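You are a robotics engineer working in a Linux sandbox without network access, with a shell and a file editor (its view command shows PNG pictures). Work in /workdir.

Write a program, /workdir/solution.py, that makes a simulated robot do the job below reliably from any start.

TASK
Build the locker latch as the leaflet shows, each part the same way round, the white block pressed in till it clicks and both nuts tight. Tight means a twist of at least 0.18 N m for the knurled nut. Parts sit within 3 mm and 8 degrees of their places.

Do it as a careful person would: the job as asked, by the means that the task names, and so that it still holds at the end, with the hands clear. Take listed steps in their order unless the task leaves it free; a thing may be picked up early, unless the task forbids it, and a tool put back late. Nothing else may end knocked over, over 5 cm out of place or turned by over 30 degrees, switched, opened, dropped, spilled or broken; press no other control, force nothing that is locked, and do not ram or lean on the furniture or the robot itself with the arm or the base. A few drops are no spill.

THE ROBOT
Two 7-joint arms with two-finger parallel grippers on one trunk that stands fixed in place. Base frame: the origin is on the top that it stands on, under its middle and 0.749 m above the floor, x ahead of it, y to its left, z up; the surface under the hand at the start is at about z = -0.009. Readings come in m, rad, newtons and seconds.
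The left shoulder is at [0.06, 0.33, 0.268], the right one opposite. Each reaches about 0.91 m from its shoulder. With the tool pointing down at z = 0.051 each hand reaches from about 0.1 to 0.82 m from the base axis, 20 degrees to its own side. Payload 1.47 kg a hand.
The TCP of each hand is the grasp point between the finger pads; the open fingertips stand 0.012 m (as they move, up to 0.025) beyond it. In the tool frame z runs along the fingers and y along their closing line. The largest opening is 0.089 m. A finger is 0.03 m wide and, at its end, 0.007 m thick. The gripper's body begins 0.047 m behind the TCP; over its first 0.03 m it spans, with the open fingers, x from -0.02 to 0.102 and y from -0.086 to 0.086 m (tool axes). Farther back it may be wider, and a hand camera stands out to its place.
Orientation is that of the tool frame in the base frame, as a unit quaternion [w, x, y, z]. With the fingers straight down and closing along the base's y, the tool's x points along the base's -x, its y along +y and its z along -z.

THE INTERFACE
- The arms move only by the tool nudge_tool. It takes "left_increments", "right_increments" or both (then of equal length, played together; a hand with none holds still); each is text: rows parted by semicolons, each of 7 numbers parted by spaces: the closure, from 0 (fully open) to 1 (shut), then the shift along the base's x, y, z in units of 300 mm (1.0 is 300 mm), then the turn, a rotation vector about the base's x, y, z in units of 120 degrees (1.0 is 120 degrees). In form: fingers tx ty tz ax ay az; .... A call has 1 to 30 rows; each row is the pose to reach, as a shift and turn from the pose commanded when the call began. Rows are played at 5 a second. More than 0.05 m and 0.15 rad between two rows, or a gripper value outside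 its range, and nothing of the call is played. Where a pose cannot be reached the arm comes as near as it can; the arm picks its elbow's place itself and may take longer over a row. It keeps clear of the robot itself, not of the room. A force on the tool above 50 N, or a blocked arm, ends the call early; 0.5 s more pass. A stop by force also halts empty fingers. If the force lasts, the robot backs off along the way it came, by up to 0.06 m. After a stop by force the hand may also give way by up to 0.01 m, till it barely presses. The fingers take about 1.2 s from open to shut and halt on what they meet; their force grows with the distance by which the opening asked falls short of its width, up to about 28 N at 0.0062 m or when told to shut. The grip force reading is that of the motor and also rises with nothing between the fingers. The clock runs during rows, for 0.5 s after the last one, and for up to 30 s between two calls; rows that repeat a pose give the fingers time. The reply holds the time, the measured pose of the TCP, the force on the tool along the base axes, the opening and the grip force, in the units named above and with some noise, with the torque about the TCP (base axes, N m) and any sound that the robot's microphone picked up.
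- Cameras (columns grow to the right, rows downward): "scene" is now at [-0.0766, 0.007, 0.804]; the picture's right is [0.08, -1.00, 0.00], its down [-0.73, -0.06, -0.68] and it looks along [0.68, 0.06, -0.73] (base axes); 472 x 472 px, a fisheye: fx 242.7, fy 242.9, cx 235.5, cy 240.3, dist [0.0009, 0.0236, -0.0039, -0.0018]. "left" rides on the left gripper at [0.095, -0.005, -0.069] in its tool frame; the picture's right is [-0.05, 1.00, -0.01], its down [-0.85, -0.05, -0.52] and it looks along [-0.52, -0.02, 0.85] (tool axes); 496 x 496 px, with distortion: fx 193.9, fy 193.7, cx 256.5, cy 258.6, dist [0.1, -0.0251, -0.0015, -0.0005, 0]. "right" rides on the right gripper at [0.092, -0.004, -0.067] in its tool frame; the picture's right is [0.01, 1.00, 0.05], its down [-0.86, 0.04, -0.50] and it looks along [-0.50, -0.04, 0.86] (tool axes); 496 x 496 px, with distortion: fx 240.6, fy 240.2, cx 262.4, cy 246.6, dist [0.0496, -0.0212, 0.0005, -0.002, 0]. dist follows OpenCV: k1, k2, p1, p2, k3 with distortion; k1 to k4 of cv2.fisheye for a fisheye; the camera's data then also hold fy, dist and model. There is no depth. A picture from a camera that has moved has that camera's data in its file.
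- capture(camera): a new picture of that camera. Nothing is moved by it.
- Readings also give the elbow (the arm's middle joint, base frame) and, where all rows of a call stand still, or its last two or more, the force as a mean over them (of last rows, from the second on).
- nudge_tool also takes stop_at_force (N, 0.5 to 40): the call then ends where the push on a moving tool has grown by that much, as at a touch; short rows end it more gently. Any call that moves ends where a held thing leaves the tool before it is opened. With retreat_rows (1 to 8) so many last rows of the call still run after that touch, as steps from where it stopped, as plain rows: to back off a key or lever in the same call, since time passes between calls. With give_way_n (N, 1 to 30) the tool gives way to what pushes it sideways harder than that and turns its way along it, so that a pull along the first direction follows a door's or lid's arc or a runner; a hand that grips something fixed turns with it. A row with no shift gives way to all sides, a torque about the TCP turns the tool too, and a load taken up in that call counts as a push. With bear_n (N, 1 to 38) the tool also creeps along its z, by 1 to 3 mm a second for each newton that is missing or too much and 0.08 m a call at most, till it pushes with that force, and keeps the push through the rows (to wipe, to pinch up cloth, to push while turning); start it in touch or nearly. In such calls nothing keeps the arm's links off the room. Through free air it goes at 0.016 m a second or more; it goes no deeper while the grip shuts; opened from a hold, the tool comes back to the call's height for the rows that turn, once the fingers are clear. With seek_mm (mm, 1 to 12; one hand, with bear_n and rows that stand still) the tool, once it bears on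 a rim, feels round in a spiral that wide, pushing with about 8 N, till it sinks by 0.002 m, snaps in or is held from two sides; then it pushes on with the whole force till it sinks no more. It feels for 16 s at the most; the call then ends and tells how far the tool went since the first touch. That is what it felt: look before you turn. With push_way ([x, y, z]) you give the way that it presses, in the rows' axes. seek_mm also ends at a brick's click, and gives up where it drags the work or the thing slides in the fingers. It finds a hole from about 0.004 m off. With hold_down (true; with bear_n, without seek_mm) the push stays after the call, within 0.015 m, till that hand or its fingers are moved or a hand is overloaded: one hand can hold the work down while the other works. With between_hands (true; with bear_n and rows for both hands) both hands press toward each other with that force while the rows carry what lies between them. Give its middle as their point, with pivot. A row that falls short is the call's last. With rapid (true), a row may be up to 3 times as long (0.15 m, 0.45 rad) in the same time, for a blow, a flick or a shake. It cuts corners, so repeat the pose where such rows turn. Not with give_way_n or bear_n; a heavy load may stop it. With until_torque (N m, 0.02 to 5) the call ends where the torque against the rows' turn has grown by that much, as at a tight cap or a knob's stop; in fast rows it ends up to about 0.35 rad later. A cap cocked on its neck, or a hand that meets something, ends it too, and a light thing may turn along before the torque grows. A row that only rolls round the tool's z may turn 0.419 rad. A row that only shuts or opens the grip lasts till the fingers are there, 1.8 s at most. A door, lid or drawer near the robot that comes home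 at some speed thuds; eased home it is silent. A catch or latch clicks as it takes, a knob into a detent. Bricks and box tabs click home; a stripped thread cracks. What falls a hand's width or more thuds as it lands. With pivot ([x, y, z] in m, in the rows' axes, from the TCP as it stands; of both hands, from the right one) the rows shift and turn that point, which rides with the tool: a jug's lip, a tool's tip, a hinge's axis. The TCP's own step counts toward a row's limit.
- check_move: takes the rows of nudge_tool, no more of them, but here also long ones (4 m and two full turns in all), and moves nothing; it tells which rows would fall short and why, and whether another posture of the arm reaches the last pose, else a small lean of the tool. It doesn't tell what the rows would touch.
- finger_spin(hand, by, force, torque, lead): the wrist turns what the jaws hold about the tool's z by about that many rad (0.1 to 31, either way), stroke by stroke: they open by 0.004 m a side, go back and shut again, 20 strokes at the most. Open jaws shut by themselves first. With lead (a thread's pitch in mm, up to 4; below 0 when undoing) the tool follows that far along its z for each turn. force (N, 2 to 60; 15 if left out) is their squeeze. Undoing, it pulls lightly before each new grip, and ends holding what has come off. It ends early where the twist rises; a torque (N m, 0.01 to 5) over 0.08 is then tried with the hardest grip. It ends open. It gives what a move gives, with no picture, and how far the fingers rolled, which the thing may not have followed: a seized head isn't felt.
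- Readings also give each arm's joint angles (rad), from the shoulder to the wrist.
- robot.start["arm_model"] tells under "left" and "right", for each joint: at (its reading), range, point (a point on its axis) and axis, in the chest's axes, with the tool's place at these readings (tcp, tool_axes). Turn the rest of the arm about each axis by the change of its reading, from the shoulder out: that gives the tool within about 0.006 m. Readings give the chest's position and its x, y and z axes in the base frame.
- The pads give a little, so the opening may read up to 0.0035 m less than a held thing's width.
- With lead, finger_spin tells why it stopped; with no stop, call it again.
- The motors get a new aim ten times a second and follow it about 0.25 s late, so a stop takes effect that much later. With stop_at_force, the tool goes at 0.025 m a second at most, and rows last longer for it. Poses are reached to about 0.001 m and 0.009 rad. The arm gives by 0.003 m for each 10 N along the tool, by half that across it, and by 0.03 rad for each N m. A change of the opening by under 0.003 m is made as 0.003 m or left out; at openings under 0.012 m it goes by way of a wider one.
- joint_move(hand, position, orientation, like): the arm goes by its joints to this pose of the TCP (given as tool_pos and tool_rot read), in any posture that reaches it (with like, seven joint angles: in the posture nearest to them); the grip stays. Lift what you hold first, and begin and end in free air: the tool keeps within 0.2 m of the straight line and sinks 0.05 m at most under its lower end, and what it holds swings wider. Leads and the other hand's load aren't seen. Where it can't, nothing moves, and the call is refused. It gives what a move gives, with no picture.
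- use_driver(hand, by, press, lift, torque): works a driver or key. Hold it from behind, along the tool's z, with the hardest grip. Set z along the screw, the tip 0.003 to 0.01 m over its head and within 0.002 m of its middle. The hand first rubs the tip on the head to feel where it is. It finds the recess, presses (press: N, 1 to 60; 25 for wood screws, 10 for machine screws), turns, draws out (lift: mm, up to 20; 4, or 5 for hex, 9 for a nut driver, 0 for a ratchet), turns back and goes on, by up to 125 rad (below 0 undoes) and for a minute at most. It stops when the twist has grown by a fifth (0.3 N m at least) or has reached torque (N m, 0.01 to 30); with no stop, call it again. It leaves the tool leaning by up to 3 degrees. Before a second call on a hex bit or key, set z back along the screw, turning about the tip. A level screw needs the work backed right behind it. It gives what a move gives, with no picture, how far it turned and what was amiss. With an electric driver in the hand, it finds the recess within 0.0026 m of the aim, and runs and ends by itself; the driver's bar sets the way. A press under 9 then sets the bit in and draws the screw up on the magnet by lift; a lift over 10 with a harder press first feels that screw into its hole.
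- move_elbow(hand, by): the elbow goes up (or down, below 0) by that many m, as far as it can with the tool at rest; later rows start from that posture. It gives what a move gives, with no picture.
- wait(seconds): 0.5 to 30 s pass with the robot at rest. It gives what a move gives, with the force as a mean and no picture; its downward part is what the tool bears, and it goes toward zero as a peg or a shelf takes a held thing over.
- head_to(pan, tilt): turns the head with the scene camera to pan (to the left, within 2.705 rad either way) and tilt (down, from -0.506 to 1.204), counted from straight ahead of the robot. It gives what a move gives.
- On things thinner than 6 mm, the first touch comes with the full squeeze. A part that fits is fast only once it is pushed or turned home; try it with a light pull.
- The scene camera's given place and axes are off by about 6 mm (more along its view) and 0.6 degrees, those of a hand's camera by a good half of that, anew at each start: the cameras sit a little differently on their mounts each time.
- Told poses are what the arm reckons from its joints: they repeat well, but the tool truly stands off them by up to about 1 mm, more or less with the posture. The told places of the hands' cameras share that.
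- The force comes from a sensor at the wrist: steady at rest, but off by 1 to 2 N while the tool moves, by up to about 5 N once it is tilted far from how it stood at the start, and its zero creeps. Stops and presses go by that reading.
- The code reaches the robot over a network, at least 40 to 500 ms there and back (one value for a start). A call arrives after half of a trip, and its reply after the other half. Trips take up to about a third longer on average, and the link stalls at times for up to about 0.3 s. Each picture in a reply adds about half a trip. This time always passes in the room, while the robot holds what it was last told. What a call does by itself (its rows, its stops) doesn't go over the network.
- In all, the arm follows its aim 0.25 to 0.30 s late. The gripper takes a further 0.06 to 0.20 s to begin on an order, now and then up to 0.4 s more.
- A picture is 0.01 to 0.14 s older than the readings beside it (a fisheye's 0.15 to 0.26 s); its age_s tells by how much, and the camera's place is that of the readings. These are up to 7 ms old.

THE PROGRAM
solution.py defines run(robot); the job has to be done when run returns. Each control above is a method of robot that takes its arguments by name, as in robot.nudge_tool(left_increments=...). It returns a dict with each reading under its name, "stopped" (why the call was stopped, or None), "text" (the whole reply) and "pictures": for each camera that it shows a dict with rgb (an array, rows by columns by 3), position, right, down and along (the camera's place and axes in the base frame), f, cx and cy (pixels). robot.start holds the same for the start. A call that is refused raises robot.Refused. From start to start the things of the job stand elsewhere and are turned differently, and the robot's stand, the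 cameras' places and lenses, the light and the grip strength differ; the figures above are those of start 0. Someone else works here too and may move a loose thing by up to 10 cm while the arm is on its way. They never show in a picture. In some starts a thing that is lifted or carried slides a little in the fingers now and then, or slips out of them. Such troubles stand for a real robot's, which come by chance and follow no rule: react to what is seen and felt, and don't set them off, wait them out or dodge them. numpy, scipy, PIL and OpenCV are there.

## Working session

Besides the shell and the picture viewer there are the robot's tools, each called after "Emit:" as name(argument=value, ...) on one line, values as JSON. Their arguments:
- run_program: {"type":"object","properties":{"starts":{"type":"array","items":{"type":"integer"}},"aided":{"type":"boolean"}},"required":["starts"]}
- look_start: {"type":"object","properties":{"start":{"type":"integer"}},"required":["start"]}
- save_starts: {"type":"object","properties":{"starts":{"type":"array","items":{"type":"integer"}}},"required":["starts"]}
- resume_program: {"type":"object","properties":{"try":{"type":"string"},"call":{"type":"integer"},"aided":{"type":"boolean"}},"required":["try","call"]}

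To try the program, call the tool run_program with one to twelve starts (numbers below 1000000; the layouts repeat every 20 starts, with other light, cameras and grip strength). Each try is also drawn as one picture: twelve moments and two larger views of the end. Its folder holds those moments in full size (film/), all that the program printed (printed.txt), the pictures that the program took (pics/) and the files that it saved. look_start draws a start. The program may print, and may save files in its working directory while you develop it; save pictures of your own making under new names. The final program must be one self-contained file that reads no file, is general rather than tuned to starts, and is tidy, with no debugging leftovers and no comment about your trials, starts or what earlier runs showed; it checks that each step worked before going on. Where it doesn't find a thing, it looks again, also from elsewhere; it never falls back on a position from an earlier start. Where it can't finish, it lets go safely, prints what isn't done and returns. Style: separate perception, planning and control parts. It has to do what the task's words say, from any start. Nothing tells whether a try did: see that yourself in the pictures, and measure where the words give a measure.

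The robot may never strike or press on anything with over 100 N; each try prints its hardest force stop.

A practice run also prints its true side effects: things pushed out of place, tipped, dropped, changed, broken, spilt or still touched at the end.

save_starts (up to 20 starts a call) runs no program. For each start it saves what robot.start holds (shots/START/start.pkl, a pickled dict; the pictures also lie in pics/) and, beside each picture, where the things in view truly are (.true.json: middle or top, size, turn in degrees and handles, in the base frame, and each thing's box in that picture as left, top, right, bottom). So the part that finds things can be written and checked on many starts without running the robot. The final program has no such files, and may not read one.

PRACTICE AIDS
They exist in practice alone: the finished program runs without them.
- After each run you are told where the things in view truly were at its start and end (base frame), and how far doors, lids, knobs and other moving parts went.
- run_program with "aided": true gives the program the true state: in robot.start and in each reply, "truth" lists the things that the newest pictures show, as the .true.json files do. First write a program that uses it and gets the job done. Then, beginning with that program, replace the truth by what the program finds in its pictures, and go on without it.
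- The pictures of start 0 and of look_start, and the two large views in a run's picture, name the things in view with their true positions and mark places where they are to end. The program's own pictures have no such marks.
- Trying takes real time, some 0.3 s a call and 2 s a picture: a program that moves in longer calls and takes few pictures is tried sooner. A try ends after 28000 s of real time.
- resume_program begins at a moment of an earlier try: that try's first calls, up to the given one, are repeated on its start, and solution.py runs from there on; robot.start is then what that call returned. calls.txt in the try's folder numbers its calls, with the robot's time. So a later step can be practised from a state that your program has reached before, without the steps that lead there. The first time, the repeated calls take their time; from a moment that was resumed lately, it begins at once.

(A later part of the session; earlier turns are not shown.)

```bash
cd /workdir; ls; wc -l src/*; cat src/k_skills*
```

```text
dev
old
pics
runs
shots
solution.py
src
start0
v
   137 src/a_head.py
   175 src/b_solids.py
   274 src/c_kit.py
   226 src/d_camera.py
   104 src/e1_search.py
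   189 src/e2_colour.py
   303 src/f_scene.py
   234 src/g_arm.py
   258 src/h_grips.py
   292 src/i_control.py
   173 src/j_look.py
   179 src/k_skills.py
   195 src/l_job.py
  2739 total


# =============================================================================
# Control: handling parts
# =============================================================================

# How far a part may be off along and about the tool's axes: just after closing, and after a carry.
GRIPPED = np.array([1.5 * MM, 0.7 * MM, 0.3 * MM, 0.01, 0.02, 0.02])
SLID = np.array([0.5 * MM, 0.5 * MM, 3 * MM, 0.01, 0.1, 0.02])
NUDGED = np.array([MM, MM, 0.1 * MM, 0, 0, 0.03])
TOUCH, PUSH, FIRM, HARDEST = 5, 10, 26, 39
TWIST = 0.25
FLUSH = 1.3 * MM


class Fitter:
    """Takes, places, presses and tightens parts with the working arm."""

    def __init__(self, rig):
        self.rig, self.scene = rig, rig.scene
        self.width = WIDEST

    @property
    def arm(self):
        return self.rig.arm

    def tool_for(self, place, height=0.0):
        """The tool pose that holds the load this high over a place."""
        return place.raised(height) @ self.arm.load.pose.inv()

    def sight_load(self, spread):
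        """Measures how the load sits in the fingers; gives the view."""
        arm, view = self.arm, self.arm.look()
        pose = fit_pose([view], arm.load.shape, arm.carried, spread, (6, 4, 2.5, 1.5), axes=arm.tool.rot)
        note("   load", arm.load.pose.step_to(arm.tool.inv() @ pose) * 1000, *edge_support([view], arm.load.shape, pose), arm.opening * 1000); mark(self.scene, "load", arm.load, pose, 1)  # DEV
        arm.load = Body(arm.load.shape, arm.tool.inv() @ pose)
        return view

    def reach_for(self, transfer):
        """Brings the open fingers over a part; tells whether they can go on to it from there."""
        arm, tool = self.rig.use(transfer.hand), transfer.pick @ transfer.hold
        arm.shape_hand(transfer.opening)
        with suppress(NoWay):
            arm.travel(backed_off(tool), [tool, *transfer.way])
            return arm.can_reach(track(arm.tool, tool, step=0.01))
        return False

    def grip(self, part, transfer):
        """Sets the fingers on the part under them and closes them."""
        arm, kind, hold, self.width = self.arm, part.kind, transfer.hold, transfer.width
        tag("hover")  # DEV
        view, part.pose = arm.look(), None
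        score, pose = self.scene.refit([view], kind, transfer.pick, NUDGED, 3 * MM)
        note("   hover", score, transfer.pick.step_to(pose) * 1000); mark(self.scene, "hover", kind, pose, 1, score)  # DEV
        part.pose, tool = pose, pose @ hold
        if score < LIKELY - 0.1:
            raise Setback("it isn't where it was")
        if not arm.feel(backed_off(tool, 4 * MM), TOUCH, 3 * MM):
            arm.feel(tool, TOUCH)
        note("   at grip", tool.step_to(arm.tool) * 1000, arm.force)  # DEV
        if norm(arm.tool.pos - tool.pos) > 3 * MM:
            raise Setback("the fingers met something")
        arm.set_opening(0)
        note("   closed", arm.opening * 1000, self.width * 1000, arm.force)  # DEV
        if not -4 * MM < arm.opening - self.width < 2 * MM:
            raise Setback("the fingers didn't close on it as they should")
        arm.load = Body(kind.shape, hold.inv().shifted(arm.tool.local(tool.pos) * [1, 0, 1]))

    def lift(self, part):
        """Lifts the part between the fingers."""
        arm, start = self.arm, self.arm.tool
        part.lose()
        tag("gripped")  # DEV
        self.sight_load(GRIPPED)
        if arm.feel(backed_off(start), 2 * PUSH, 5 * MM):
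            arm.glide(start, 5 * MM)
            part.pose = arm.carried
            raise Setback("it doesn't come free")

    def let_go(self):
        """Opens the fingers a little, draws them back and opens them wide."""
        arm = self.arm
        arm.load = None
        arm.ease()
        if arm.closure == 1:
            arm.set_opening(max(self.width, arm.opening) + RELEASE_PLAY)
        hover = backed_off(arm.tool) if arm.space.dip(arm.tool) > 0 else arm.tool
        clear = hover.raised(np.clip(arm.space.dip(hover), 0, 2 * HOVER))
        arm.play(track(arm.tool, hover, step=8 * MM) + track(hover, clear, step=0.02))
        if replace(arm.space, opening=WIDEST).room(arm.tool) > 0:
            arm.set_opening(WIDEST)

    def set_down(self, part, places):
        """Puts the load at the first of these places that the arm gets to, or else straight down."""
        arm = self.arm
        for place in places:
            with suppress(Setback):
                arm.travel(self.tool_for(place, HOVER), [self.tool_for(place)])
                break
        corners = Body(arm.load.shape, arm.carried).corners
        ground = arm.tool.raised((tops([self.scene.table, self.scene.board], corners) - corners[:, 2]).max())
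        if arm.tool.pos[2] < ground.pos[2] + 6 * MM or not arm.feel(ground.raised(6 * MM), TOUCH, 4 * MM):
            arm.feel(ground.raised(-6 * MM), TOUCH - 1, MM)
        note("   set down", ground.step_to(arm.tool) * 1000, arm.force)  # DEV
        part.pose = arm.carried

    def insert(self, part, place):
        """Lowers the load into its pocket or onto its pin."""
        arm, kind, seat, clicks = self.arm, part.kind, self.scene.case.pose.inv() @ place, self.rig.clicks
        arm.travel(self.tool_for(place, kind.entry + 12 * MM), [self.tool_for(place, kind.drop)])
        for _ in range(3):
            tag("above")  # DEV
            view = self.sight_load(SLID)
            place = self.scene.sight_case(view, Body(arm.load.shape, arm.carried))[0] @ seat
            if self.lower_into(kind, place):
                part.pose, part.fastened = arm.carried, kind.fastening == "snap" and self.rig.clicks > clicks
                return
            tag("blocked"); arm.look()  # DEV
            arm.ease()
            arm.glide(self.tool_for(place, kind.entry + 10 * MM), 5 * MM)
        raise Setback("it doesn't go in")

    def lower_into(self, kind, place):
        """Goes straight down to a seat, feeling round for it if need be; tells whether the load found it."""
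        arm = self.arm

        def height():
            return arm.carried.pos[2] - place.pos[2]

        stages = (kind.entry + 2 * MM, 2 * MM), (kind.entry - 3 * MM, MM), (2 * MM, 2 * MM), (-2 * MM, MM)
        for goal, step in ((max(goal, kind.drop or goal), step) for goal, step in stages):
            if goal < height() - MM and arm.feel(self.tool_for(place, goal), TOUCH, step):
                break
        note("   lower", place.step_to(arm.carried) * 1000, arm.force)  # DEV
        if height() > (kind.drop or kind.proud) + 1.2 * MM:
            arm.seek(PUSH)
            note("   sought", place.step_to(arm.carried) * 1000, arm.force)  # DEV
        return height() < max(kind.proud + 2.5 * MM, kind.entry - 5 * MM)

    def press_home(self, part, hand, opening, tool):
        """Presses a part home with the fingertips; one that sticks is rocked and pressed again."""
        arm, clicks = self.rig.use(hand), self.rig.clicks

        def clicked():
            return self.rig.clicks > clicks

        def home():
            return clicked() if part.kind.fastening == "snap" else arm.tool.pos[2] - tool.pos[2] < FLUSH

        arm.shape_hand(opening)
        arm.travel(tool.raised(part.kind.proud + 0.012), [tool])
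        arm.feel(tool.raised(-4 * MM), TOUCH)
        note("   touch", tool.step_to(arm.tool) * 1000, arm.force)  # DEV
        for _ in range(3):
            arm.bear(FIRM, 30, clicked)
            if not home():
                arm.rock(arm.tool([0, 0, finger_reach(opening)]), 2 * DEG)
            arm.bear(HARDEST, 30, clicked)
            note("   pressed", tool.step_to(arm.tool) * 1000, arm.force, arm.preload * 1000)  # DEV
            part.fastened, enough = clicked(), home()
            arm.ease()
            if enough:
                break
        arm.glide(arm.tool.raised(MM))
        arm.set_opening(opening + 6 * MM)
        arm.glide(tool.raised(part.kind.proud + 0.012), 8 * MM)

    def tighten(self, part, place):
        """Screws the nut between the fingers down to its place and tight."""
        arm = self.arm
        arm.ease()
        for _ in range(6):
            reply = self.rig.call("finger_spin", hand=arm.hand, by=25.0, force=15.0, torque=TWIST, lead=1.0)
            if reply["stopped"]:
                break
        arm.lag, arm.closure = np.zeros(6), 1 - arm.opening / WIDEST
        down = arm.carried(part.kind.shape.middle)[2] - place(part.kind.shape.middle)[2] < 3 * MM
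        note("   spun", (arm.carried(part.kind.shape.middle) - place(part.kind.shape.middle)) * 1000, arm.opening * 1000)  # DEV
        part.fastened = "torque asked for" in str(reply["stopped"]) and down and arm.opening > self.width
```

```bash
cd /workdir; cat src/f_scene*
```

```text
# =============================================================================
# Perception: what is known of the bench
# =============================================================================

SURE = 0.85
LIKELY = 0.5


def under(body, points, margin):
    """Which points lie within a body's outline as seen from above."""
    sides = ConvexHull(body.corners[:, :2]).equations
    return (points[..., :2] @ sides[:, :2].T + sides[:, 2]).max(axis=-1) < margin


def tops(bodies, points):
    """The height of the highest of these bodies at each point."""
    above, depths = points * [1, 1, 0] + UP, np.full((len(bodies), len(points)), np.inf)
    for body, depth in zip(bodies, depths):
        over = under(body, points, 0)
        depth[over] = body.shape.cast(body.pose.local(above[over]), -body.pose.rot[2:])[0]
    return 1 - depths.min(axis=0)


def plainness(kind):
    """Sorts the parts that are easiest to tell first: the cover, then those with strong colours."""
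    main = kind.shape.materials[0]
    return not kind.is_cover, main == "knurl", -MATERIALS[main][1][0], len(kind.shape.materials)


def likely_places(kind, cells, layers):
    """The places of a plan where a part's materials stand out most on all sides."""
    width = kind.shape.radius / (3 * MM) / 3
    heat = sum(np.sqrt(np.maximum(blurred(layer, width) - 1.2 * blurred(layer, 3 * width), 0) + 0.003)
               * {"steel": 0.3, "knurl": 0.8, "chrome": 0, "slot": 0, "hole": 2}.get(name, 1)
               for name, layer in zip(MATERIALS, layers) if name in kind.shape.materials)
    peaks = (heat == ndimage.maximum_filter(heat, int(6 * width))) & (heat > np.median(heat) + 0.06)
    prominence = dark_dots(-heat, int(6 * width) * 2 + 1) + 0.2 * heat
    return cells[peaks][np.argsort(-prominence[peaks])][:5 if kind.turns < ROUND else 16]


@dataclass(eq=False)
class Part:
    """One part of the kit. Its pose is None while it is held or lost; its seat, while it is loose."""
    kind: Kind
    pose: Pose = None
    seat: int = None
    fastened: bool = False
    last_seen: np.ndarray = None

    @property
    def body(self):
        return Body(self.kind.shape, self.pose)

    @property
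    def done(self):
        return self.seat is not None and (self.fastened or not self.kind.fastening)

    @property
    def lifts_away(self):
        return self.seat is None or not (self.fastened or self.kind.on_pin)

    def lose(self):
        self.last_seen, self.pose, self.seat, self.fastened = self.body.middle, None, None, False


class Scene:
    """The board with the case, the things round it and the parts."""

    def __init__(self):
        self.kinds, self.parts, self.colours, self.refuted = [], [], {}, []
        self.table = self.board = self.fittings = self.case = self.leaflet = self.basket = None

    def locate(self, case_pose):
        """Lays the bench out round a rough pose of the case."""
        self.set_board(USUAL_SCALE, case_pose)
        self.case = Body(USUAL_CASE, case_pose, 0.01)
        self.leaflet = Body(EASEL, self.table.pose @ Pose(pos=(0, 0.2, 0)), 0.03)

    def set_board(self, scale, pose):
        self.board, self.fittings = (Body(shape.scaled(scale), pose) for shape in (BOARD, FITTINGS))
        self.table = Body(TABLE, pose.raised(-self.board.shape.size[2]))

    def furniture(self):
        """The tall things that stand about."""
        wall = self.leaflet and Body(WALL, self.leaflet.pose, 0.02)
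        return [body for body in (self.leaflet, wall, self.basket, *ROBOT_STAND) if body]

    def low_things(self):
        fixed = [self.table, self.board, self.fittings, self.case] if self.board else []
        return fixed + [part.body for part in self.parts if part.pose]

    def obstacles(self):
        return self.low_things() + self.furniture()

    @property
    def free_height(self):
        """Above this height there is nothing but furniture."""
        return self.board.pose.pos[2] + 0.06 if self.board else 0.29

    def near(self, place, reach):
        return [body for body in self.low_things()
                if body is self.table or body.distances(place[None], 2 * reach)[0] < reach]

    def loose(self, kind=None):
        return [part for part in self.parts if part.seat is None and kind in (None, part.kind)]

    def lost(self, kind=None):
        return [part for part in self.loose(kind) if not part.pose]

    def in_seat(self, kind, seat):
        return next((part for part in self.parts if part.kind is kind and part.seat == seat), None)

    def seat_pose(self, kind, seat):
        return self.case.pose @ Pose(pos=kind.seats[seat])

    def measure(self, views, scale, case_pose):
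        """Takes over the calibration, and finds the board and the colours of the bench."""
        self.case = Body(CASE.scaled(scale), case_pose)
        self.set_board(scale, fit_pose(views, BOARD.scaled(scale), case_pose, [2 * MM, 2 * MM, 0, 0, 0, 0.01]))
        self.kinds = [kind.scaled(scale) for kind in KIT]
        self.parts = [Part(kind) for kind in self.kinds for _ in kind.seats]
        patches = (self.board.pose(grid(0.35, 0.13, 5 * MM) + [0, 0.033, 0]),
                   self.table.pose(grid(0.2, 0.04, 5 * MM) - [0, 0.16, 0]))
        for camera in {view.camera for view in views}:
            own = [view for view in views if view.camera == camera]
            self.colours[camera] = [np.median(np.vstack([view.colours_at(patch) for view in own]), axis=0)
                                    for patch in patches]

    def read(self, view):
        """Adds to a view what its colours tell, once those of the bench are known."""
        if view.camera in self.colours:
            view.materials = weigh_materials(view, *self.colours[view.camera], self.board)
        return view

    def find_leaflet(self, views, half, step, margin):
        """Searches near where the leaflet should be; tells whether it is there."""
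        pose = search_edges(views, SHEET, self.leaflet.pose, half, np.linspace(-2.4, 2.4, 9) * half[1], step)
        self.leaflet = Body(EASEL, fit_pose(views, SHEET, pose, [step, step, 0, 0, 0, 0.02]), margin)
        note("leaflet", self.leaflet.pose.pos * 1000, pose.yaw / DEG, edge_support(views, SHEET, self.leaflet.pose)[0])  # DEV
        return edge_support(views, SHEET, self.leaflet.pose)[0] > 0.5

    def find_basket(self, views):
        """Looks for a basket beyond either end of the board."""
        trials = []
        for end, scale in itertools.product((-1, 1), (0.93, 0.98, 1.03, 1.08)):
            shape, pose = BASKET.scaled(scale), self.table.pose @ Pose(pos=(end * 0.51, 0.05, 0))
            facing = [view for view in views if view.sees(view.project(pose(shape.points))).mean() > 0.25]
            if facing:
                pose = likeness(facing, shape, pose, grid(0.05, 0.12, 6 * MM).reshape(-1, 3) @ pose.rot.T)[1]
                pose = search_edges(facing, shape, pose, (0.03, 0.02), np.arange(-6, 7, 2) * DEG, 3 * MM)
                trials.append((*settle(facing, shape, pose, [3 * MM, 3 * MM, 2 * MM, 0, 0, 0.02]), scale))
        for score, pose, scale in best_of(trials):
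            note("basket", pose.pos * 1000, pose.yaw / DEG, scale, score)  # DEV
            self.basket = Body(FULL_BASKET.scaled(scale), pose, 4 * MM) if score > 0.3 else None

    def open_views(self, views, place, radius, count):
        """The views that show a place best, from different sides."""
        points = place + radius * BALL * [1, 1, 0.3]
        worth = {}
        for view in views:
            shown = view.sees(view.project(points))
            for body in self.furniture() if shown.mean() > 0.6 else ():
                shown &= ~body.hides(view.pose.pos, points)
            if shown.mean() > 0.6:
                worth[view] = shown.mean() ** 2 * unit(view.pose.pos - place)[2] ** 0.5 / view.pixel_size(place)
        chosen = []
        while worth and len(chosen) < count:
            chosen.append(max(worth, key=worth.get))
            del worth[chosen[-1]]
            for view in worth:
                worth[view] *= min(0.6 + angle_between(view.pose.pos - place, chosen[-1].pose.pos - place), 1)
        return chosen

    def material_map(self, views):
        """A plan of the bench: its cells, and for each layer how much of it they show."""
        cells = self.board.pose(grid(0.54, 0.3, 3 * MM) - [0, 0.04, 0])
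        points = cells.reshape(-1, 3)
        floors = self.table, self.board, *(part.body for part in self.parts if part.pose)
        points[:, 2] = tops(floors, points) + 13 * MM
        total, count = np.zeros((len(LAYERS), len(points)), np.float32), np.zeros(len(points), np.float32)
        for view in views:
            pixels = view.project(points)
            column, row = np.clip(pixels + 0.5, 0, min(view.clear.shape) - 1).astype(int).T
            shown = view.sees(pixels)
            for body in self.furniture():
                shown[shown] = ~body.hides(view.pose.pos, points[shown])
            weight = shown * (0.3 / np.linalg.norm(points - view.pose.pos, axis=1)) ** 3
            total += np.maximum(view.materials[:, row, column], 0) * np.float32(weight / 100)
            count += weight
        return cells, (total / (count + 0.05)).reshape(-1, *cells.shape[:2])

    def find_parts(self, views, least=LIKELY):
        """Looks in these views for all lost parts: on open ground, then in the case and on other parts."""
        (cells, layers), finds = self.material_map(views), []
        for kind in sorted(filter(self.lost, self.kinds), key=plainness):
            taken = np.any([under(body, cells, 6 * MM) for body in self.opaque(self.case)], axis=0)
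            for weights, doubt in ((np.where(taken, 0.1, 1), 0), (taken, 0.15)):
                for place in likely_places(kind, cells, layers * weights):
                    refuted = any(other is kind and norm((place - spot)[:2]) < 8 * MM for other, spot in self.refuted)
                    if self.lost(kind) and not refuted:
                        score, pose, _ = self.recognise_at(views, kind, place)
                        note("   ", kind.name, place * 1000, score, _) if score > 0.45 else None  # DEV
                        finds.append((score - doubt, kind, pose))
                        self.adopt(finds[-1:], SURE)
        self.adopt(finds, least)

    def adopt(self, finds, least):
        """Gives lost parts the best of these finds where no other part lies; but a lever may sit round a bush."""
        for score, kind, pose in best_of(finds, len(finds)):
            if score > least and self.lost(kind):
                body, is_lever = Body(kind.shape, pose), kind.fastening == "press"
                others = [part.body for part in self.parts if part.pose and not (is_lever and part.kind.turns == ROUND)]
                if all(body.gap(other, MM) > -2 * MM and norm(body.middle - other.middle) > 8 * MM for other in others):
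                    self.lost(kind)[0].pose = pose

    def recognise_at(self, views, kind, place, count=4):
        """The score, the pose and the lead over other poses of a part of this kind near a place."""
        radius = kind.shape.radius
        neighbours = self.near(np.r_[place[:2], self.board.pose.pos[2] + 0.01], radius + 0.03)
        cells = place + grid(0.8 * radius, 0.8 * radius, 3 * MM)
        heights = tops(neighbours, cells.reshape(-1, 3)).reshape(cells.shape[:2])
        heights = ndimage.maximum_filter(heights, len(cells) // 3)  # a part bridges narrow gaps
        levels = np.unique(np.quantile(heights, [0.02, 0.3, 0.6, 0.85, 0.97], method="nearest").round(4))
        place = np.r_[place[:2], np.median(heights) + 8 * MM]
        views = self.open_views(views, place, radius, count)
        return recognise(views, kind, place, levels, neighbours) if views else (0, None, 0)

    def refit(self, views, kind, pose, spread, reach=0.0):
        """The score and pose of a part that should be within a level reach of this pose."""
        if reach:
            pose = likeness(views, kind.shape, pose, grid(reach, reach, MM).reshape(-1, 3))[1]
        screens = [body for body in self.near(pose.pos, 0.06) if body is not self.table]
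        return settle(views, kind.shape, pose, spread, screens)

    def seated_height(self, views, kind, seat):
        """How far over its seat these views show a part, the right way round; None if they show none."""
        place = self.seat_pose(kind, seat)
        [(score, pose)] = best_of(self.refit(views, kind, place.raised(height), TIPPED)
                                  for height in np.arange(0, kind.proud + MM, 3 * MM))
        rivals = [self.refit(views, kind, other, LEVEL)[0] for other in look_alikes(kind.shape, pose)
                  if kind.turn_between(pose, other) > 1]
        shift, spin = pose(kind.shape.middle) - place(kind.shape.middle), place.step_to(pose)[3:]
        height = float(np.clip(shift[2], 0, kind.proud))
        note("check", kind.name, score, max(rivals + [0]), edge_support(views, kind.shape, pose)[0], np.r_[shift, spin] * 1000); mark(self, "check", kind, pose, len(views), score)  # DEV
        lean, play = (12 * DEG, 2.9 * MM) if kind.on_pin else (6 * DEG, 2.2 * MM)
        straight = norm(spin[:2]) < lean and (kind.turns == ROUND or abs(spin[2]) < 7 * DEG)
        shown = score > LIKELY or edge_support(views, kind.shape, pose)[0] > 0.65
        right_way = score > max(rivals, default=0) - 0.08
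        return height if shown and straight and right_way and norm(shift - UP * height) < play else None

    def presence(self, views, part, if_hidden):
        """How plainly these views show a part where it is taken to be."""
        shape = part.kind.shape
        screens = [body for body in self.opaque(self.case) if body.pose is not part.pose]
        if edge_support(views, shape, part.pose, screens)[1] < 40:
            return if_hidden
        pose = fit_pose(views, shape, part.pose, [MM, MM, 0.5 * MM, 0, 0, 0.05], screens=screens)
        colours = np.mean([sweep_colours(view, shape, pose, np.zeros((1, 3)), screens) for view in views])
        note("   presence", part.kind.name, edge_support(views, shape, pose, screens)[0] + colours) if edge_support(views, shape, pose, screens)[0] + colours < 0.5 else None  # DEV
        return edge_support(views, shape, pose, screens)[0] + colours

    def opaque(self, *more):
        """The parts, and more bodies, that hide what lies behind them."""
        bodies = [part.body for part in self.parts if part.pose] + list(more)
        return [body for body in bodies if "glass" not in body.shape.materials]

    def sight_case(self, view, extra):
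        """The case's pose as this view tells it, with an extra body in the way, and the support for that."""
        shape, believed = self.case.shape, self.case.pose
        screens = [body for body in self.opaque(extra) if body.shape is not shape]
        starts = [believed.shifted(1.2 * MM * flat(believed.yaw + side * DEG)) for side in (45, 135, 225, 315)]
        starts += believed, search_edges([view], shape, believed, (3 * MM, 3 * MM), [0], 0.75 * MM)
        poses = [fit_pose([view], shape, start, [MM, MM, 0.5 * MM, 0.003, 0.003, 0.01], (4, 3, 2, 1.5), screens)
                 for start in starts]
        [(share, pose)] = best_of((edge_support([view], shape, pose, screens)[0], pose) for pose in poses)
        note("   case", believed.step_to(pose) * 1000, share)  # DEV
        return pose if share > 0.3 else believed, share

    def anchor(self, views, extra):
        """Shifts views so that they show the case just where it is taken to be."""
        sightings = [self.sight_case(view, extra) for view in views]
        if any(share < 0.6 for _, share in sightings) and self.follow_case(views):
            sightings = [self.sight_case(view, extra) for view in views]
        for view, (pose, _) in zip(views, sightings):
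            view.told = self.case.pose @ pose.inv() @ view.told

    def follow_case(self, views):
        """Tells whether the case has been pushed away; if so, the board with all that is on it goes along."""
        shape, believed = self.case.shape, self.case.pose
        found = search_edges(views, shape, believed, (0.06, 0.06), np.arange(-10, 11) * DEG, 2 * MM)
        stay, pose = (fit_pose(views, shape, start, [0.01, 0.01, 0, 0, 0, 0.1], (6, 6, 4, 4, 3, 2, 1.5))
                      for start in (believed, found))
        [(share, pose)] = best_of((edge_support(views, shape, fit, self.opaque())[0], fit) for fit in (stay, pose))
        if share < 0.4 or np.abs(pose(shape.corners) - self.case.corners).max() < 3 * MM:
            return False
        motion = pose @ believed.inv()
        note("CASE MOVED", believed.step_to(pose) * 1000)  # DEV
        riders = [part for part in self.parts if part.pose and under(self.board, part.body.middle, 0)]
        for thing in (self.board, self.fittings, self.case, *riders):
            thing.pose = motion @ thing.pose
        return True
```

```bash
cd /workdir; cat src/i_control* src/l_job*
```

```text
# =============================================================================
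# Control: the arms
# =============================================================================

GIVE = 0.2 * MM  # how far the arm yields to one newton
LOST = "left the tool"


class Setback(Exception):
    """A step didn't go as planned."""


class NoWay(Setback):
    """An arm can't get to a pose."""


class Slip(Exception):
    """The load has left the fingers."""


class Rig:
    """The robot with its latest readings. One arm works at a time; the other one is parked."""

    def __init__(self, robot, scene):
        self.robot, self.scene, self.state = robot, scene, dict(robot.start)
        chest = Pose(np.array(self.state["chest axes"]).T, self.state["chest position"])
        self.arms = [Arm(self, hand, Linkage(self.state["arm_model"][hand], chest)) for hand in HANDS]
        self.mounts = {camera: np.zeros(6) for camera in (*HANDS, "scene")}
        self.arm, self.clicks = self.arms[0], 0
        _ST["mounts"] = self.mounts  # DEV

    def use(self, hand):
        """Makes this the working arm."""
        if hand != self.arm.hand:
            self.arm.park()
            self.arm = self.arms[HANDS.index(hand)]
        return self.arm

    def in_turn(self):
        """Both arms, the working one first."""
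        return sorted(self.arms, key=lambda arm: arm is not self.arm)

    def call(self, control, **arguments):
        try:
            reply = getattr(self.robot, control)(**arguments)
        except self.robot.Refused as refusal:
            note("refused", control, refusal)  # DEV
            raise Setback(f"{control} was refused: {refusal}") from refusal
        self.state.update(reply)
        self.clicks += any(sound in str(reply.get("heard")) for sound in ("click", "snap"))
        trace(control, arguments, reply)  # DEV
        return reply

    def look(self, camera):
        """A new view, with the robot's own arms marked as hidden."""
        picture = self.call("capture", camera=camera)["pictures"][camera]
        keep(camera, picture, self.state)  # DEV
        hulls = [hull[hull[:, 2] < 0.4] for body in ROBOT_STAND for hull in body.hulls()]
        for arm in self.arms:
            own = gripper(arm.tool, arm.opening).hulls()
            hulls += own[2:] if arm.hand == camera else own
            hulls += [point + 0.085 * BALL for point in arm.linkage.limbs(arm.joints)
                      if norm(point - picture["position"]) > 0.25]
        return self.scene.read(View(camera, picture, self.mounts[camera], hulls))


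class Arm:
    """One arm with its gripper and camera."""

    def __init__(self, rig, hand, linkage):
        self.rig, self.hand, self.linkage = rig, hand, linkage
        self.side = np.sign(linkage.shoulder[1])
        self.closure, self.load = 0.0, None
        self.lag, self.tare, self.preload = np.zeros(6), np.zeros(3), np.zeros(3)
        self.rest, self.way_back = self.rest_at(0.26, 0), []

    @property
    def tool(self):
        w, x, y, z = self.rig.state[f"{self.hand}_tool_rot"]
        return Pose(Rotation.from_quat([x, y, z, w]).as_matrix(), self.rig.state[f"{self.hand}_tool_pos"])

    @property
    def joints(self):
        return np.array(self.rig.state[f"{self.hand}_joint angles"])

    @property
    def opening(self):
        return self.rig.state[f"{self.hand}_opening"]

    @property
    def force(self):
        """The force on the tool beyond what it last read in free air."""
        return np.array(self.rig.state[f"{self.hand}_force"]) - self.tare

    @property
    def aim(self):
        """The commanded pose, which the tool misses by a little."""
        return self.tool.stepped(self.lag)

    @property
    def space(self):
        scene = self.rig.scene
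        [other] = [arm for arm in self.rig.arms if arm is not self]
        parked = [replace(gripper(other.rest, WIDEST), margin=0.02),
                  Body(SHOULDER, Pose(pos=other.linkage.shoulder * [1, 1, 0]))]
        opening = max(self.opening, (1 - self.closure) * WIDEST)
        return Space(self.linkage, scene.obstacles() + parked, opening, self.load, scene.free_height, parked)

    @property
    def carried(self):
        """Where the load is now."""
        return self.tool @ self.load.pose

    def look(self):
        return self.rig.look(self.hand)

    def rows(self, poses):
        aim, rows, last = self.aim, [], np.zeros(3)
        for pose in poses:
            shift, spin = np.split(aim.step_to(pose), 2)
            last = min((spin + 2 * np.pi * k * unit(spin) for k in (0, -1, 1)), key=lambda v: norm(v - last))
            rows.append(" ".join(f"{v:.6f}" for v in (self.closure, *shift / 0.3, *last / (120 * DEG))))
        return {f"{self.hand}_increments": ";".join(rows)}

    def nudge(self, poses, **options):
        """Plays row poses; tells why they were stopped, if they were."""
        stopped = self.rig.call("nudge_tool", **self.rows(poses), **options)["stopped"]
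        miss = self.tool.step_to(poses[-1])
        usual = not stopped and norm(miss[:3]) < 1.5 * MM and norm(miss[3:]) < 0.015
        self.lag = miss * (0.7 if usual else 0)
        if stopped:
            self.preload = np.zeros(3)
        self.mind_load(stopped)
        return stopped

    def mind_load(self, stopped):
        if self.load and (LOST in str(stopped) or self.opening < 1.5 * MM):
            raise Slip("it slipped out of the fingers")

    def persist(self, poses, **options):
        """Like nudge, but goes on if empty fingers have merely lost touch with something."""
        stopped = self.nudge(poses, **options)
        if LOST in str(stopped):
            passed = int(np.argmin([norm(self.tool.step_to(pose)) for pose in poses]))
            return self.nudge(poses[passed:], **options)
        return stopped

    def can_reach(self, poses):
        """Asks the robot whether it can pass these poses from where it is."""
        chosen = poses[::-(len(poses) // MOST_ROWS + 1)][::-1]
        return "fall short" not in self.rig.call("check_move", **self.rows(chosen))["text"]

    def play(self, poses):
        """Moves through free air along row poses and comes to rest."""
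        poses = poses + poses[-1:]
        for chunk in np.array_split(np.arange(len(poses)), (len(poses) - 1) // int(np.pi / ROW_TURN) + 1):
            rows = [poses[i] for i in chunk]
            stopped = self.persist(rows)
            miss = self.tool.step_to(rows[-1])
            if stopped or norm(miss[:3]) > 0.015 or norm(miss[3:]) > 0.06:
                note("   miss", miss * 1000, self.joints)  # DEV
                raise Setback(f"the {self.hand} arm fell short: {stopped}")
        self.tare = self.tare + self.force

    def try_route(self, poses):
        """Plays a route if the robot can pass it; tells whether it did."""
        passable = self.can_reach(poses)
        if passable:
            self.way_back = poses[-2::-1] + [self.tool]
            self.play(poses)
        return passable

    def glide(self, goal, step=0.02):
        self.play(track(self.tool, goal, step=step))

    def feel(self, goal, force, step=1.5 * MM):
        """Moves slowly toward a pose till it meets this force; tells whether it did."""
        step = max(step, norm(goal.pos - self.tool.pos) / (MOST_ROWS - 3))
        stopped = self.persist(track(self.tool, goal, step=step) + [goal], stop_at_force=force)
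        return bool(stopped) or norm(self.force) > force

    def seek(self, force):
        """Bears down and feels round till the load sinks."""
        self.nudge([self.aim] * 2, bear_n=force, seek_mm=5, push_way=[0, 0, -1])
        self.ease()

    def lean(self, shift):
        """Shifts the commanded pose while the tool is in touch, and notes how much the arm has yielded."""
        before = self.tool.pos
        if not self.nudge([self.aim.shifted(shift)] * 2):
            self.preload = self.preload + shift - (self.tool.pos - before)

    def bear(self, force, steps, until=lambda: False):
        """Goes down in small steps till it pushes with this force, yielding to forces from the side."""
        for _ in range(steps):
            if self.force[2] > force or until():
                break
            deeper = np.clip((force - self.force[2]) * GIVE, 0.7 * MM, 1.2 * MM)
            self.lean(self.force * [1, 1, 0] * GIVE / 2 - UP * deeper)
            note("   bear", self.tool.pos * 1000, self.force)  # DEV

    def rock(self, point, angle):
        """Leans the tool once all round about a point."""
        aim, pivot = self.aim, Pose(pos=point)
        leans = [Pose(turn(flat(side) * angle)) for side in np.arange(9) * np.pi / 4]
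        self.nudge([pivot @ lean @ pivot.inv() @ aim for lean in leans] + [aim] * 2)
        note("   rock", self.tool.pos * 1000, self.force)  # DEV

    def ease(self):
        """Backs off till it barely presses."""
        if norm(self.preload) > MM:
            self.lean(-self.preload)
        for _ in range(3):
            if norm(self.force) > 3:
                self.lean(self.force * [0.3, 0.3, 1] * GIVE)
        self.preload = np.zeros(3)

    def set_opening(self, width):
        self.closure = float(np.clip(1 - width / WIDEST, 0, 1))
        self.nudge([self.aim] * 2)

    def shape_hand(self, width):
        """Sets the empty fingers to a width, rising first if they would brush something on their way."""
        spaces = [replace(self.space, opening=opening) for opening in np.linspace(self.opening, width, 8)]
        if min(space.room(self.tool) for space in spaces) < 5 * MM:
            self.glide(self.tool.raised(max(0, *(space.dip(self.tool) for space in spaces))))
        self.set_opening(width)
        if self.opening > width + 3.5 * MM:
            raise Setback("something is between the fingers")

    def travel(self, goal, then=()):
        """Goes to a pose in free air, in a posture from which the poses `then` can be passed."""
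        least, posture = self.linkage.best_posture(goal, then)
        if posture is None:
            raise NoWay(f"the {self.hand} arm doesn't reach there")
        way_back = self.way_back
        for retreat in (True, False):
            if self.go_directly(goal, then, least + (3.0 if self.load else 0.6)) or self.go_round(goal, posture):
                return
            if self.go_directly(goal, then, least + 6):
                return
            if not (retreat and way_back and norm(self.tool.step_to(way_back[0])) < 0.2):
                raise NoWay(f"the {self.hand} arm has no clear way there")
            note("way back")  # DEV
            self.play(track(self.tool, way_back[0]) + way_back)

    def go_directly(self, goal, then, most_effort):
        """Follows a route that ends in a good posture; tells whether it did."""
        for poses, reached in self.space.routes(self.tool, self.joints, goal):
            if self.linkage.effort(reached, then) < most_effort and self.try_route(poses):
                note("   drift", self.joints - reached) if np.abs(self.joints - reached).max() > 0.3 else None  # DEV
                return self.linkage.effort(self.joints, then) < most_effort + 0.4
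        return False

    def go_round(self, goal, posture):
        """Changes the posture at a roomy spot and goes on from there; tells whether it did."""
        note("swing", self.hand, bool(self.load), self.joints, posture)  # DEV
        for height in (0.18, 0.32, 0.42):
            if detour := self.space.detour(self.tool, self.joints, goal, posture, height):
                there, between, onward = detour
                if self.try_route(there) and self.swing(onward[0], between):
                    if not self.try_route(onward):
                        raise NoWay(f"the {self.hand} arm would meet the robot")
                    return True
        return False

    def swing(self, goal, posture):
        """Goes by the joints to a pose in this posture; tells whether it could."""
        x, y, z, w = Rotation.from_matrix(goal.rot).as_quat().tolist()
        try:
            reply = self.rig.call("joint_move", hand=self.hand, position=goal.pos.tolist(),
                                  orientation=[w, x, y, z], like=posture.tolist())
        except Setback:
            return False
        self.lag = np.zeros(6)
        self.mind_load(reply["stopped"])
        return norm(self.tool.step_to(goal)) < 0.03

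    def rest_at(self, reach, angle):
        place = self.linkage.shoulder + reach * flat(self.side * angle * DEG) + 0.06 * UP
        return Pose(tool_axes(self.side * (angle - 90) * DEG), place)

    def choose_rest(self):
        """Moves the parking place outward, off the bench, if the wall leaves room for that."""
        poses = self.rest_at(0.36, 65), self.rest_at(0.26, 0), self.rest_at(0.26, -15)
        self.rest = max(poses, key=lambda pose: round(self.space.room(pose, 0.04), 3))

    def park(self):
        if norm(self.tool.pos - self.rest.pos) > 0.02:
            self.travel(self.rest)


# =============================================================================
# Control: the job
# =============================================================================

MOST_ATTEMPTS = 10
# The play of the open fingers round a part: the usual one, and that for tight spots.
PLAYS = 11 * MM, 5 * MM


class NoGrip(Setback):
    """The fingers have no room round a part."""


class Failure(Exception):
    """The job can't be finished."""


class Job:
    """Builds the parts in, one by one in the leaflet's order. A step is a kind of part and one of its seats."""

    def __init__(self, robot):
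        self.scene = Scene()
        self.rig = Rig(robot, self.scene)
        self.lookout, self.fitter = Lookout(self.rig), Fitter(self.rig)
        self.tried = []

    def undone(self):
        done = [(part.kind, part.seat) for part in self.scene.parts if part.done]
        steps = [(kind, seat) for kind in self.scene.kinds or KIT for seat in range(len(kind.seats))]
        return [step for step in steps if step not in done]

    def planner(self, part, play=PLAYS[0]):
        arms, earlier = self.rig.arms, [transfer for kind, transfer in self.tried if kind is part.kind]
        return Planner(self.scene, part, {arm.hand: arm.space for arm in arms},
                       {arm.hand: arm.tool for arm in arms}, self.rig.arm.hand, earlier, play)

    def plan(self, part, seat):
        """The transfer of a part into a seat, or to open ground if that is much easier; and whether it is direct."""
        best = np.inf, None, False
        for direct, play in itertools.product((True, False) if seat is not None else (False,), PLAYS):
            planner = self.planner(part, play)
            surcharge = 1.5 * (play != PLAYS[0]) + (0 if direct else 2.5 + 10 * planner.was_moved)
            if surcharge + 3 < best[0] and (transfer := planner.to_seat(seat) if direct else planner.to_free_spot()):
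                best = cheapest([best, (transfer.cost + surcharge, transfer, direct)])[0]
        _, transfer, direct = best
        if not transfer:
            raise NoGrip("no grip fits")
        note("transfer", part.kind.name, "seat" if direct else "free", transfer.hand, transfer.cost, transfer.opening * 1000, transfer.width * 1000, transfer.hold.pos * 1000, (transfer.pick @ transfer.hold).rot[2], (transfer.place @ transfer.hold).rot[2])  # DEV
        self.tried.append((part.kind, transfer))
        return transfer, direct

    def take_hold(self, part, seat):
        """Grips a part by the first plan that the arm can follow; gives that plan."""
        for _ in range(4):
            transfer, direct = self.plan(part, seat)
            if self.fitter.reach_for(transfer):
                self.fitter.grip(part, transfer)
                return transfer, direct
            note("   out of reach")  # DEV
        raise Setback("no hand gets to it")

    def move(self, part, seat=None):
        """Moves a part once: into a seat if that can be done, or else to open ground."""
        transfer, direct = self.take_hold(part, seat)
        planner = self.planner(part)
        self.fitter.lift(part)
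        try:
            if direct:
                self.fitter.insert(part, transfer.place.raised(-part.kind.drop))
            else:
                self.fitter.set_down(part, [transfer.place, transfer.pick])
        except Slip:
            part.last_seen = np.r_[self.rig.arm.carried.pos[:2], part.last_seen[2]]
            raise
        except Setback:
            self.fitter.set_down(part, [*planner.aside(transfer.place), transfer.pick])
            raise
        if direct and part.kind.fastening == "thread":
            self.fitter.tighten(part, transfer.place)
        self.fitter.let_go()

    def move_or_uncover(self, part, seat=None):
        """Moves a part; or, if it is hemmed in, the nearest one that simply lifts away."""
        try:
            self.move(part, seat)
        except NoGrip:
            gaps = [(other.body.gap(part.body, 0.03), other) for other in self.scene.parts
                    if other.pose and other is not part and other.lifts_away]
            if not gaps or cheapest(gaps)[0][0] > 0.025:
                raise
            self.move(cheapest(gaps)[0][1])

    def check(self, part, seat):
        """Sees whether a part that was last seen near a seat sits in it; gives its height there, or None."""
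        kind, height = part.kind, None
        body = Body(kind.shape, self.scene.seat_pose(kind, seat))
        if norm(((part.body.middle if part.pose else part.last_seen) - body.middle)[:2]) < 0.02:
            height = self.lookout.seated_height(part, seat)
        part.seat = seat if height is not None or part.fastened else None
        if height is not None and kind.fastening == "press":
            part.fastened = height < FLUSH
        return height

    def find(self, kind, seat):
        """A part of this kind that has just been seen from close by, loose or in this seat."""
        place, misses = self.scene.seat_pose(kind, seat).pos, itertools.count()
        for part in self.scene.lost(kind):
            if part.last_seen is not None and self.check(part, seat) is not None:
                return part
        for least in np.array([0.1, 0.1, 0.1, 0.05, 0, -0.05, -0.05]) + LIKELY:
            if least == LIKELY:
                self.scene.refuted.clear()
            for part in self.scene.lost(kind)[:1]:
                self.lookout.search(part.last_seen, next(misses), least - 0.1)
            known = [part for part in self.scene.loose(kind) if part.pose]
            for part in sorted(known, key=lambda part: norm(part.pose.pos - place)):
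                self.check(part, seat)
                if part.seat is None:
                    self.lookout.inspect(part, least)
                if part.pose:
                    return part
        raise Failure(f"no {kind.name} is to be found")

    def stray(self, kind):
        """A loose part of another kind that lies in the case, or None."""
        for part in self.scene.loose():
            if part.kind is not kind and part.pose and under(self.scene.case, part.body.middle, 0):
                self.lookout.inspect(part)
                if part.pose:
                    return part
        return None

    def build_in(self, kind, seat):
        if stray := self.stray(kind):
            self.move_or_uncover(stray)
        elif (part := self.find(kind, seat)).seat is None:
            self.move_or_uncover(part, seat)
            self.check(part, seat)

    def fasten(self, part):
        """Presses or screws home a part that stands proud of its seat."""
        kind, seat, part.seat = part.kind, part.seat, None
        if kind.fastening == "thread":
            self.take_hold(part, seat)
            self.fitter.tighten(part, self.scene.seat_pose(kind, seat))
        else:
            self.fitter.press_home(part, *self.planner(part).press(seat))
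        self.fitter.let_go()
        height = self.check(part, seat)
        if height is not None and kind.fastening != "thread":
            part.fastened |= height < min(kind.proud / 2, 2.2 * MM)

    def advance(self, kind, seat):
        """Makes one attempt at a step."""
        if part := self.scene.in_seat(kind, seat):
            self.fasten(part)
            return
        if kind.is_cover and not any(moved is kind for moved, _ in self.tried):
            self.lookout.review(self.lookout.case_views(self.scene.case, 3), thorough=True)
        if self.undone()[0] == (kind, seat):
            self.build_in(kind, seat)

    def recover(self):
        """After a setback, gets the hand clear and looks whether the case has stayed in its place."""
        with suppress(Setback):
            self.fitter.let_go()
        self.lookout.case_views(self.scene.case, 2)

    def build(self):
        self.lookout.survey()
        attempts = Counter()
        while steps := self.undone():
            attempts[steps[0]] += 1
            if attempts[steps[0]] > MOST_ATTEMPTS:
                raise Failure(f"the {steps[0][0].name} couldn't be built in")
            try:
                self.advance(*steps[0])
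            except (Setback, Slip) as setback:
                note("SETBACK", steps[0][0].name, setback)  # DEV
                print(f"Trying the {steps[0][0].name} again: {setback}.")
                self.recover()


def run(robot):
    job = Job(robot)
    try:
        job.build()
        print("The latch is built.")
    except (Setback, Failure) as reason:
        print(f"Stopped: {reason}. Not done: {', '.join(kind.name for kind, _ in job.undone())}.")
    except Exception: note(_tb.format_exc()); print("CRASH")  # DEV
    with suppress(Setback):
        job.rig.arm.park()
```

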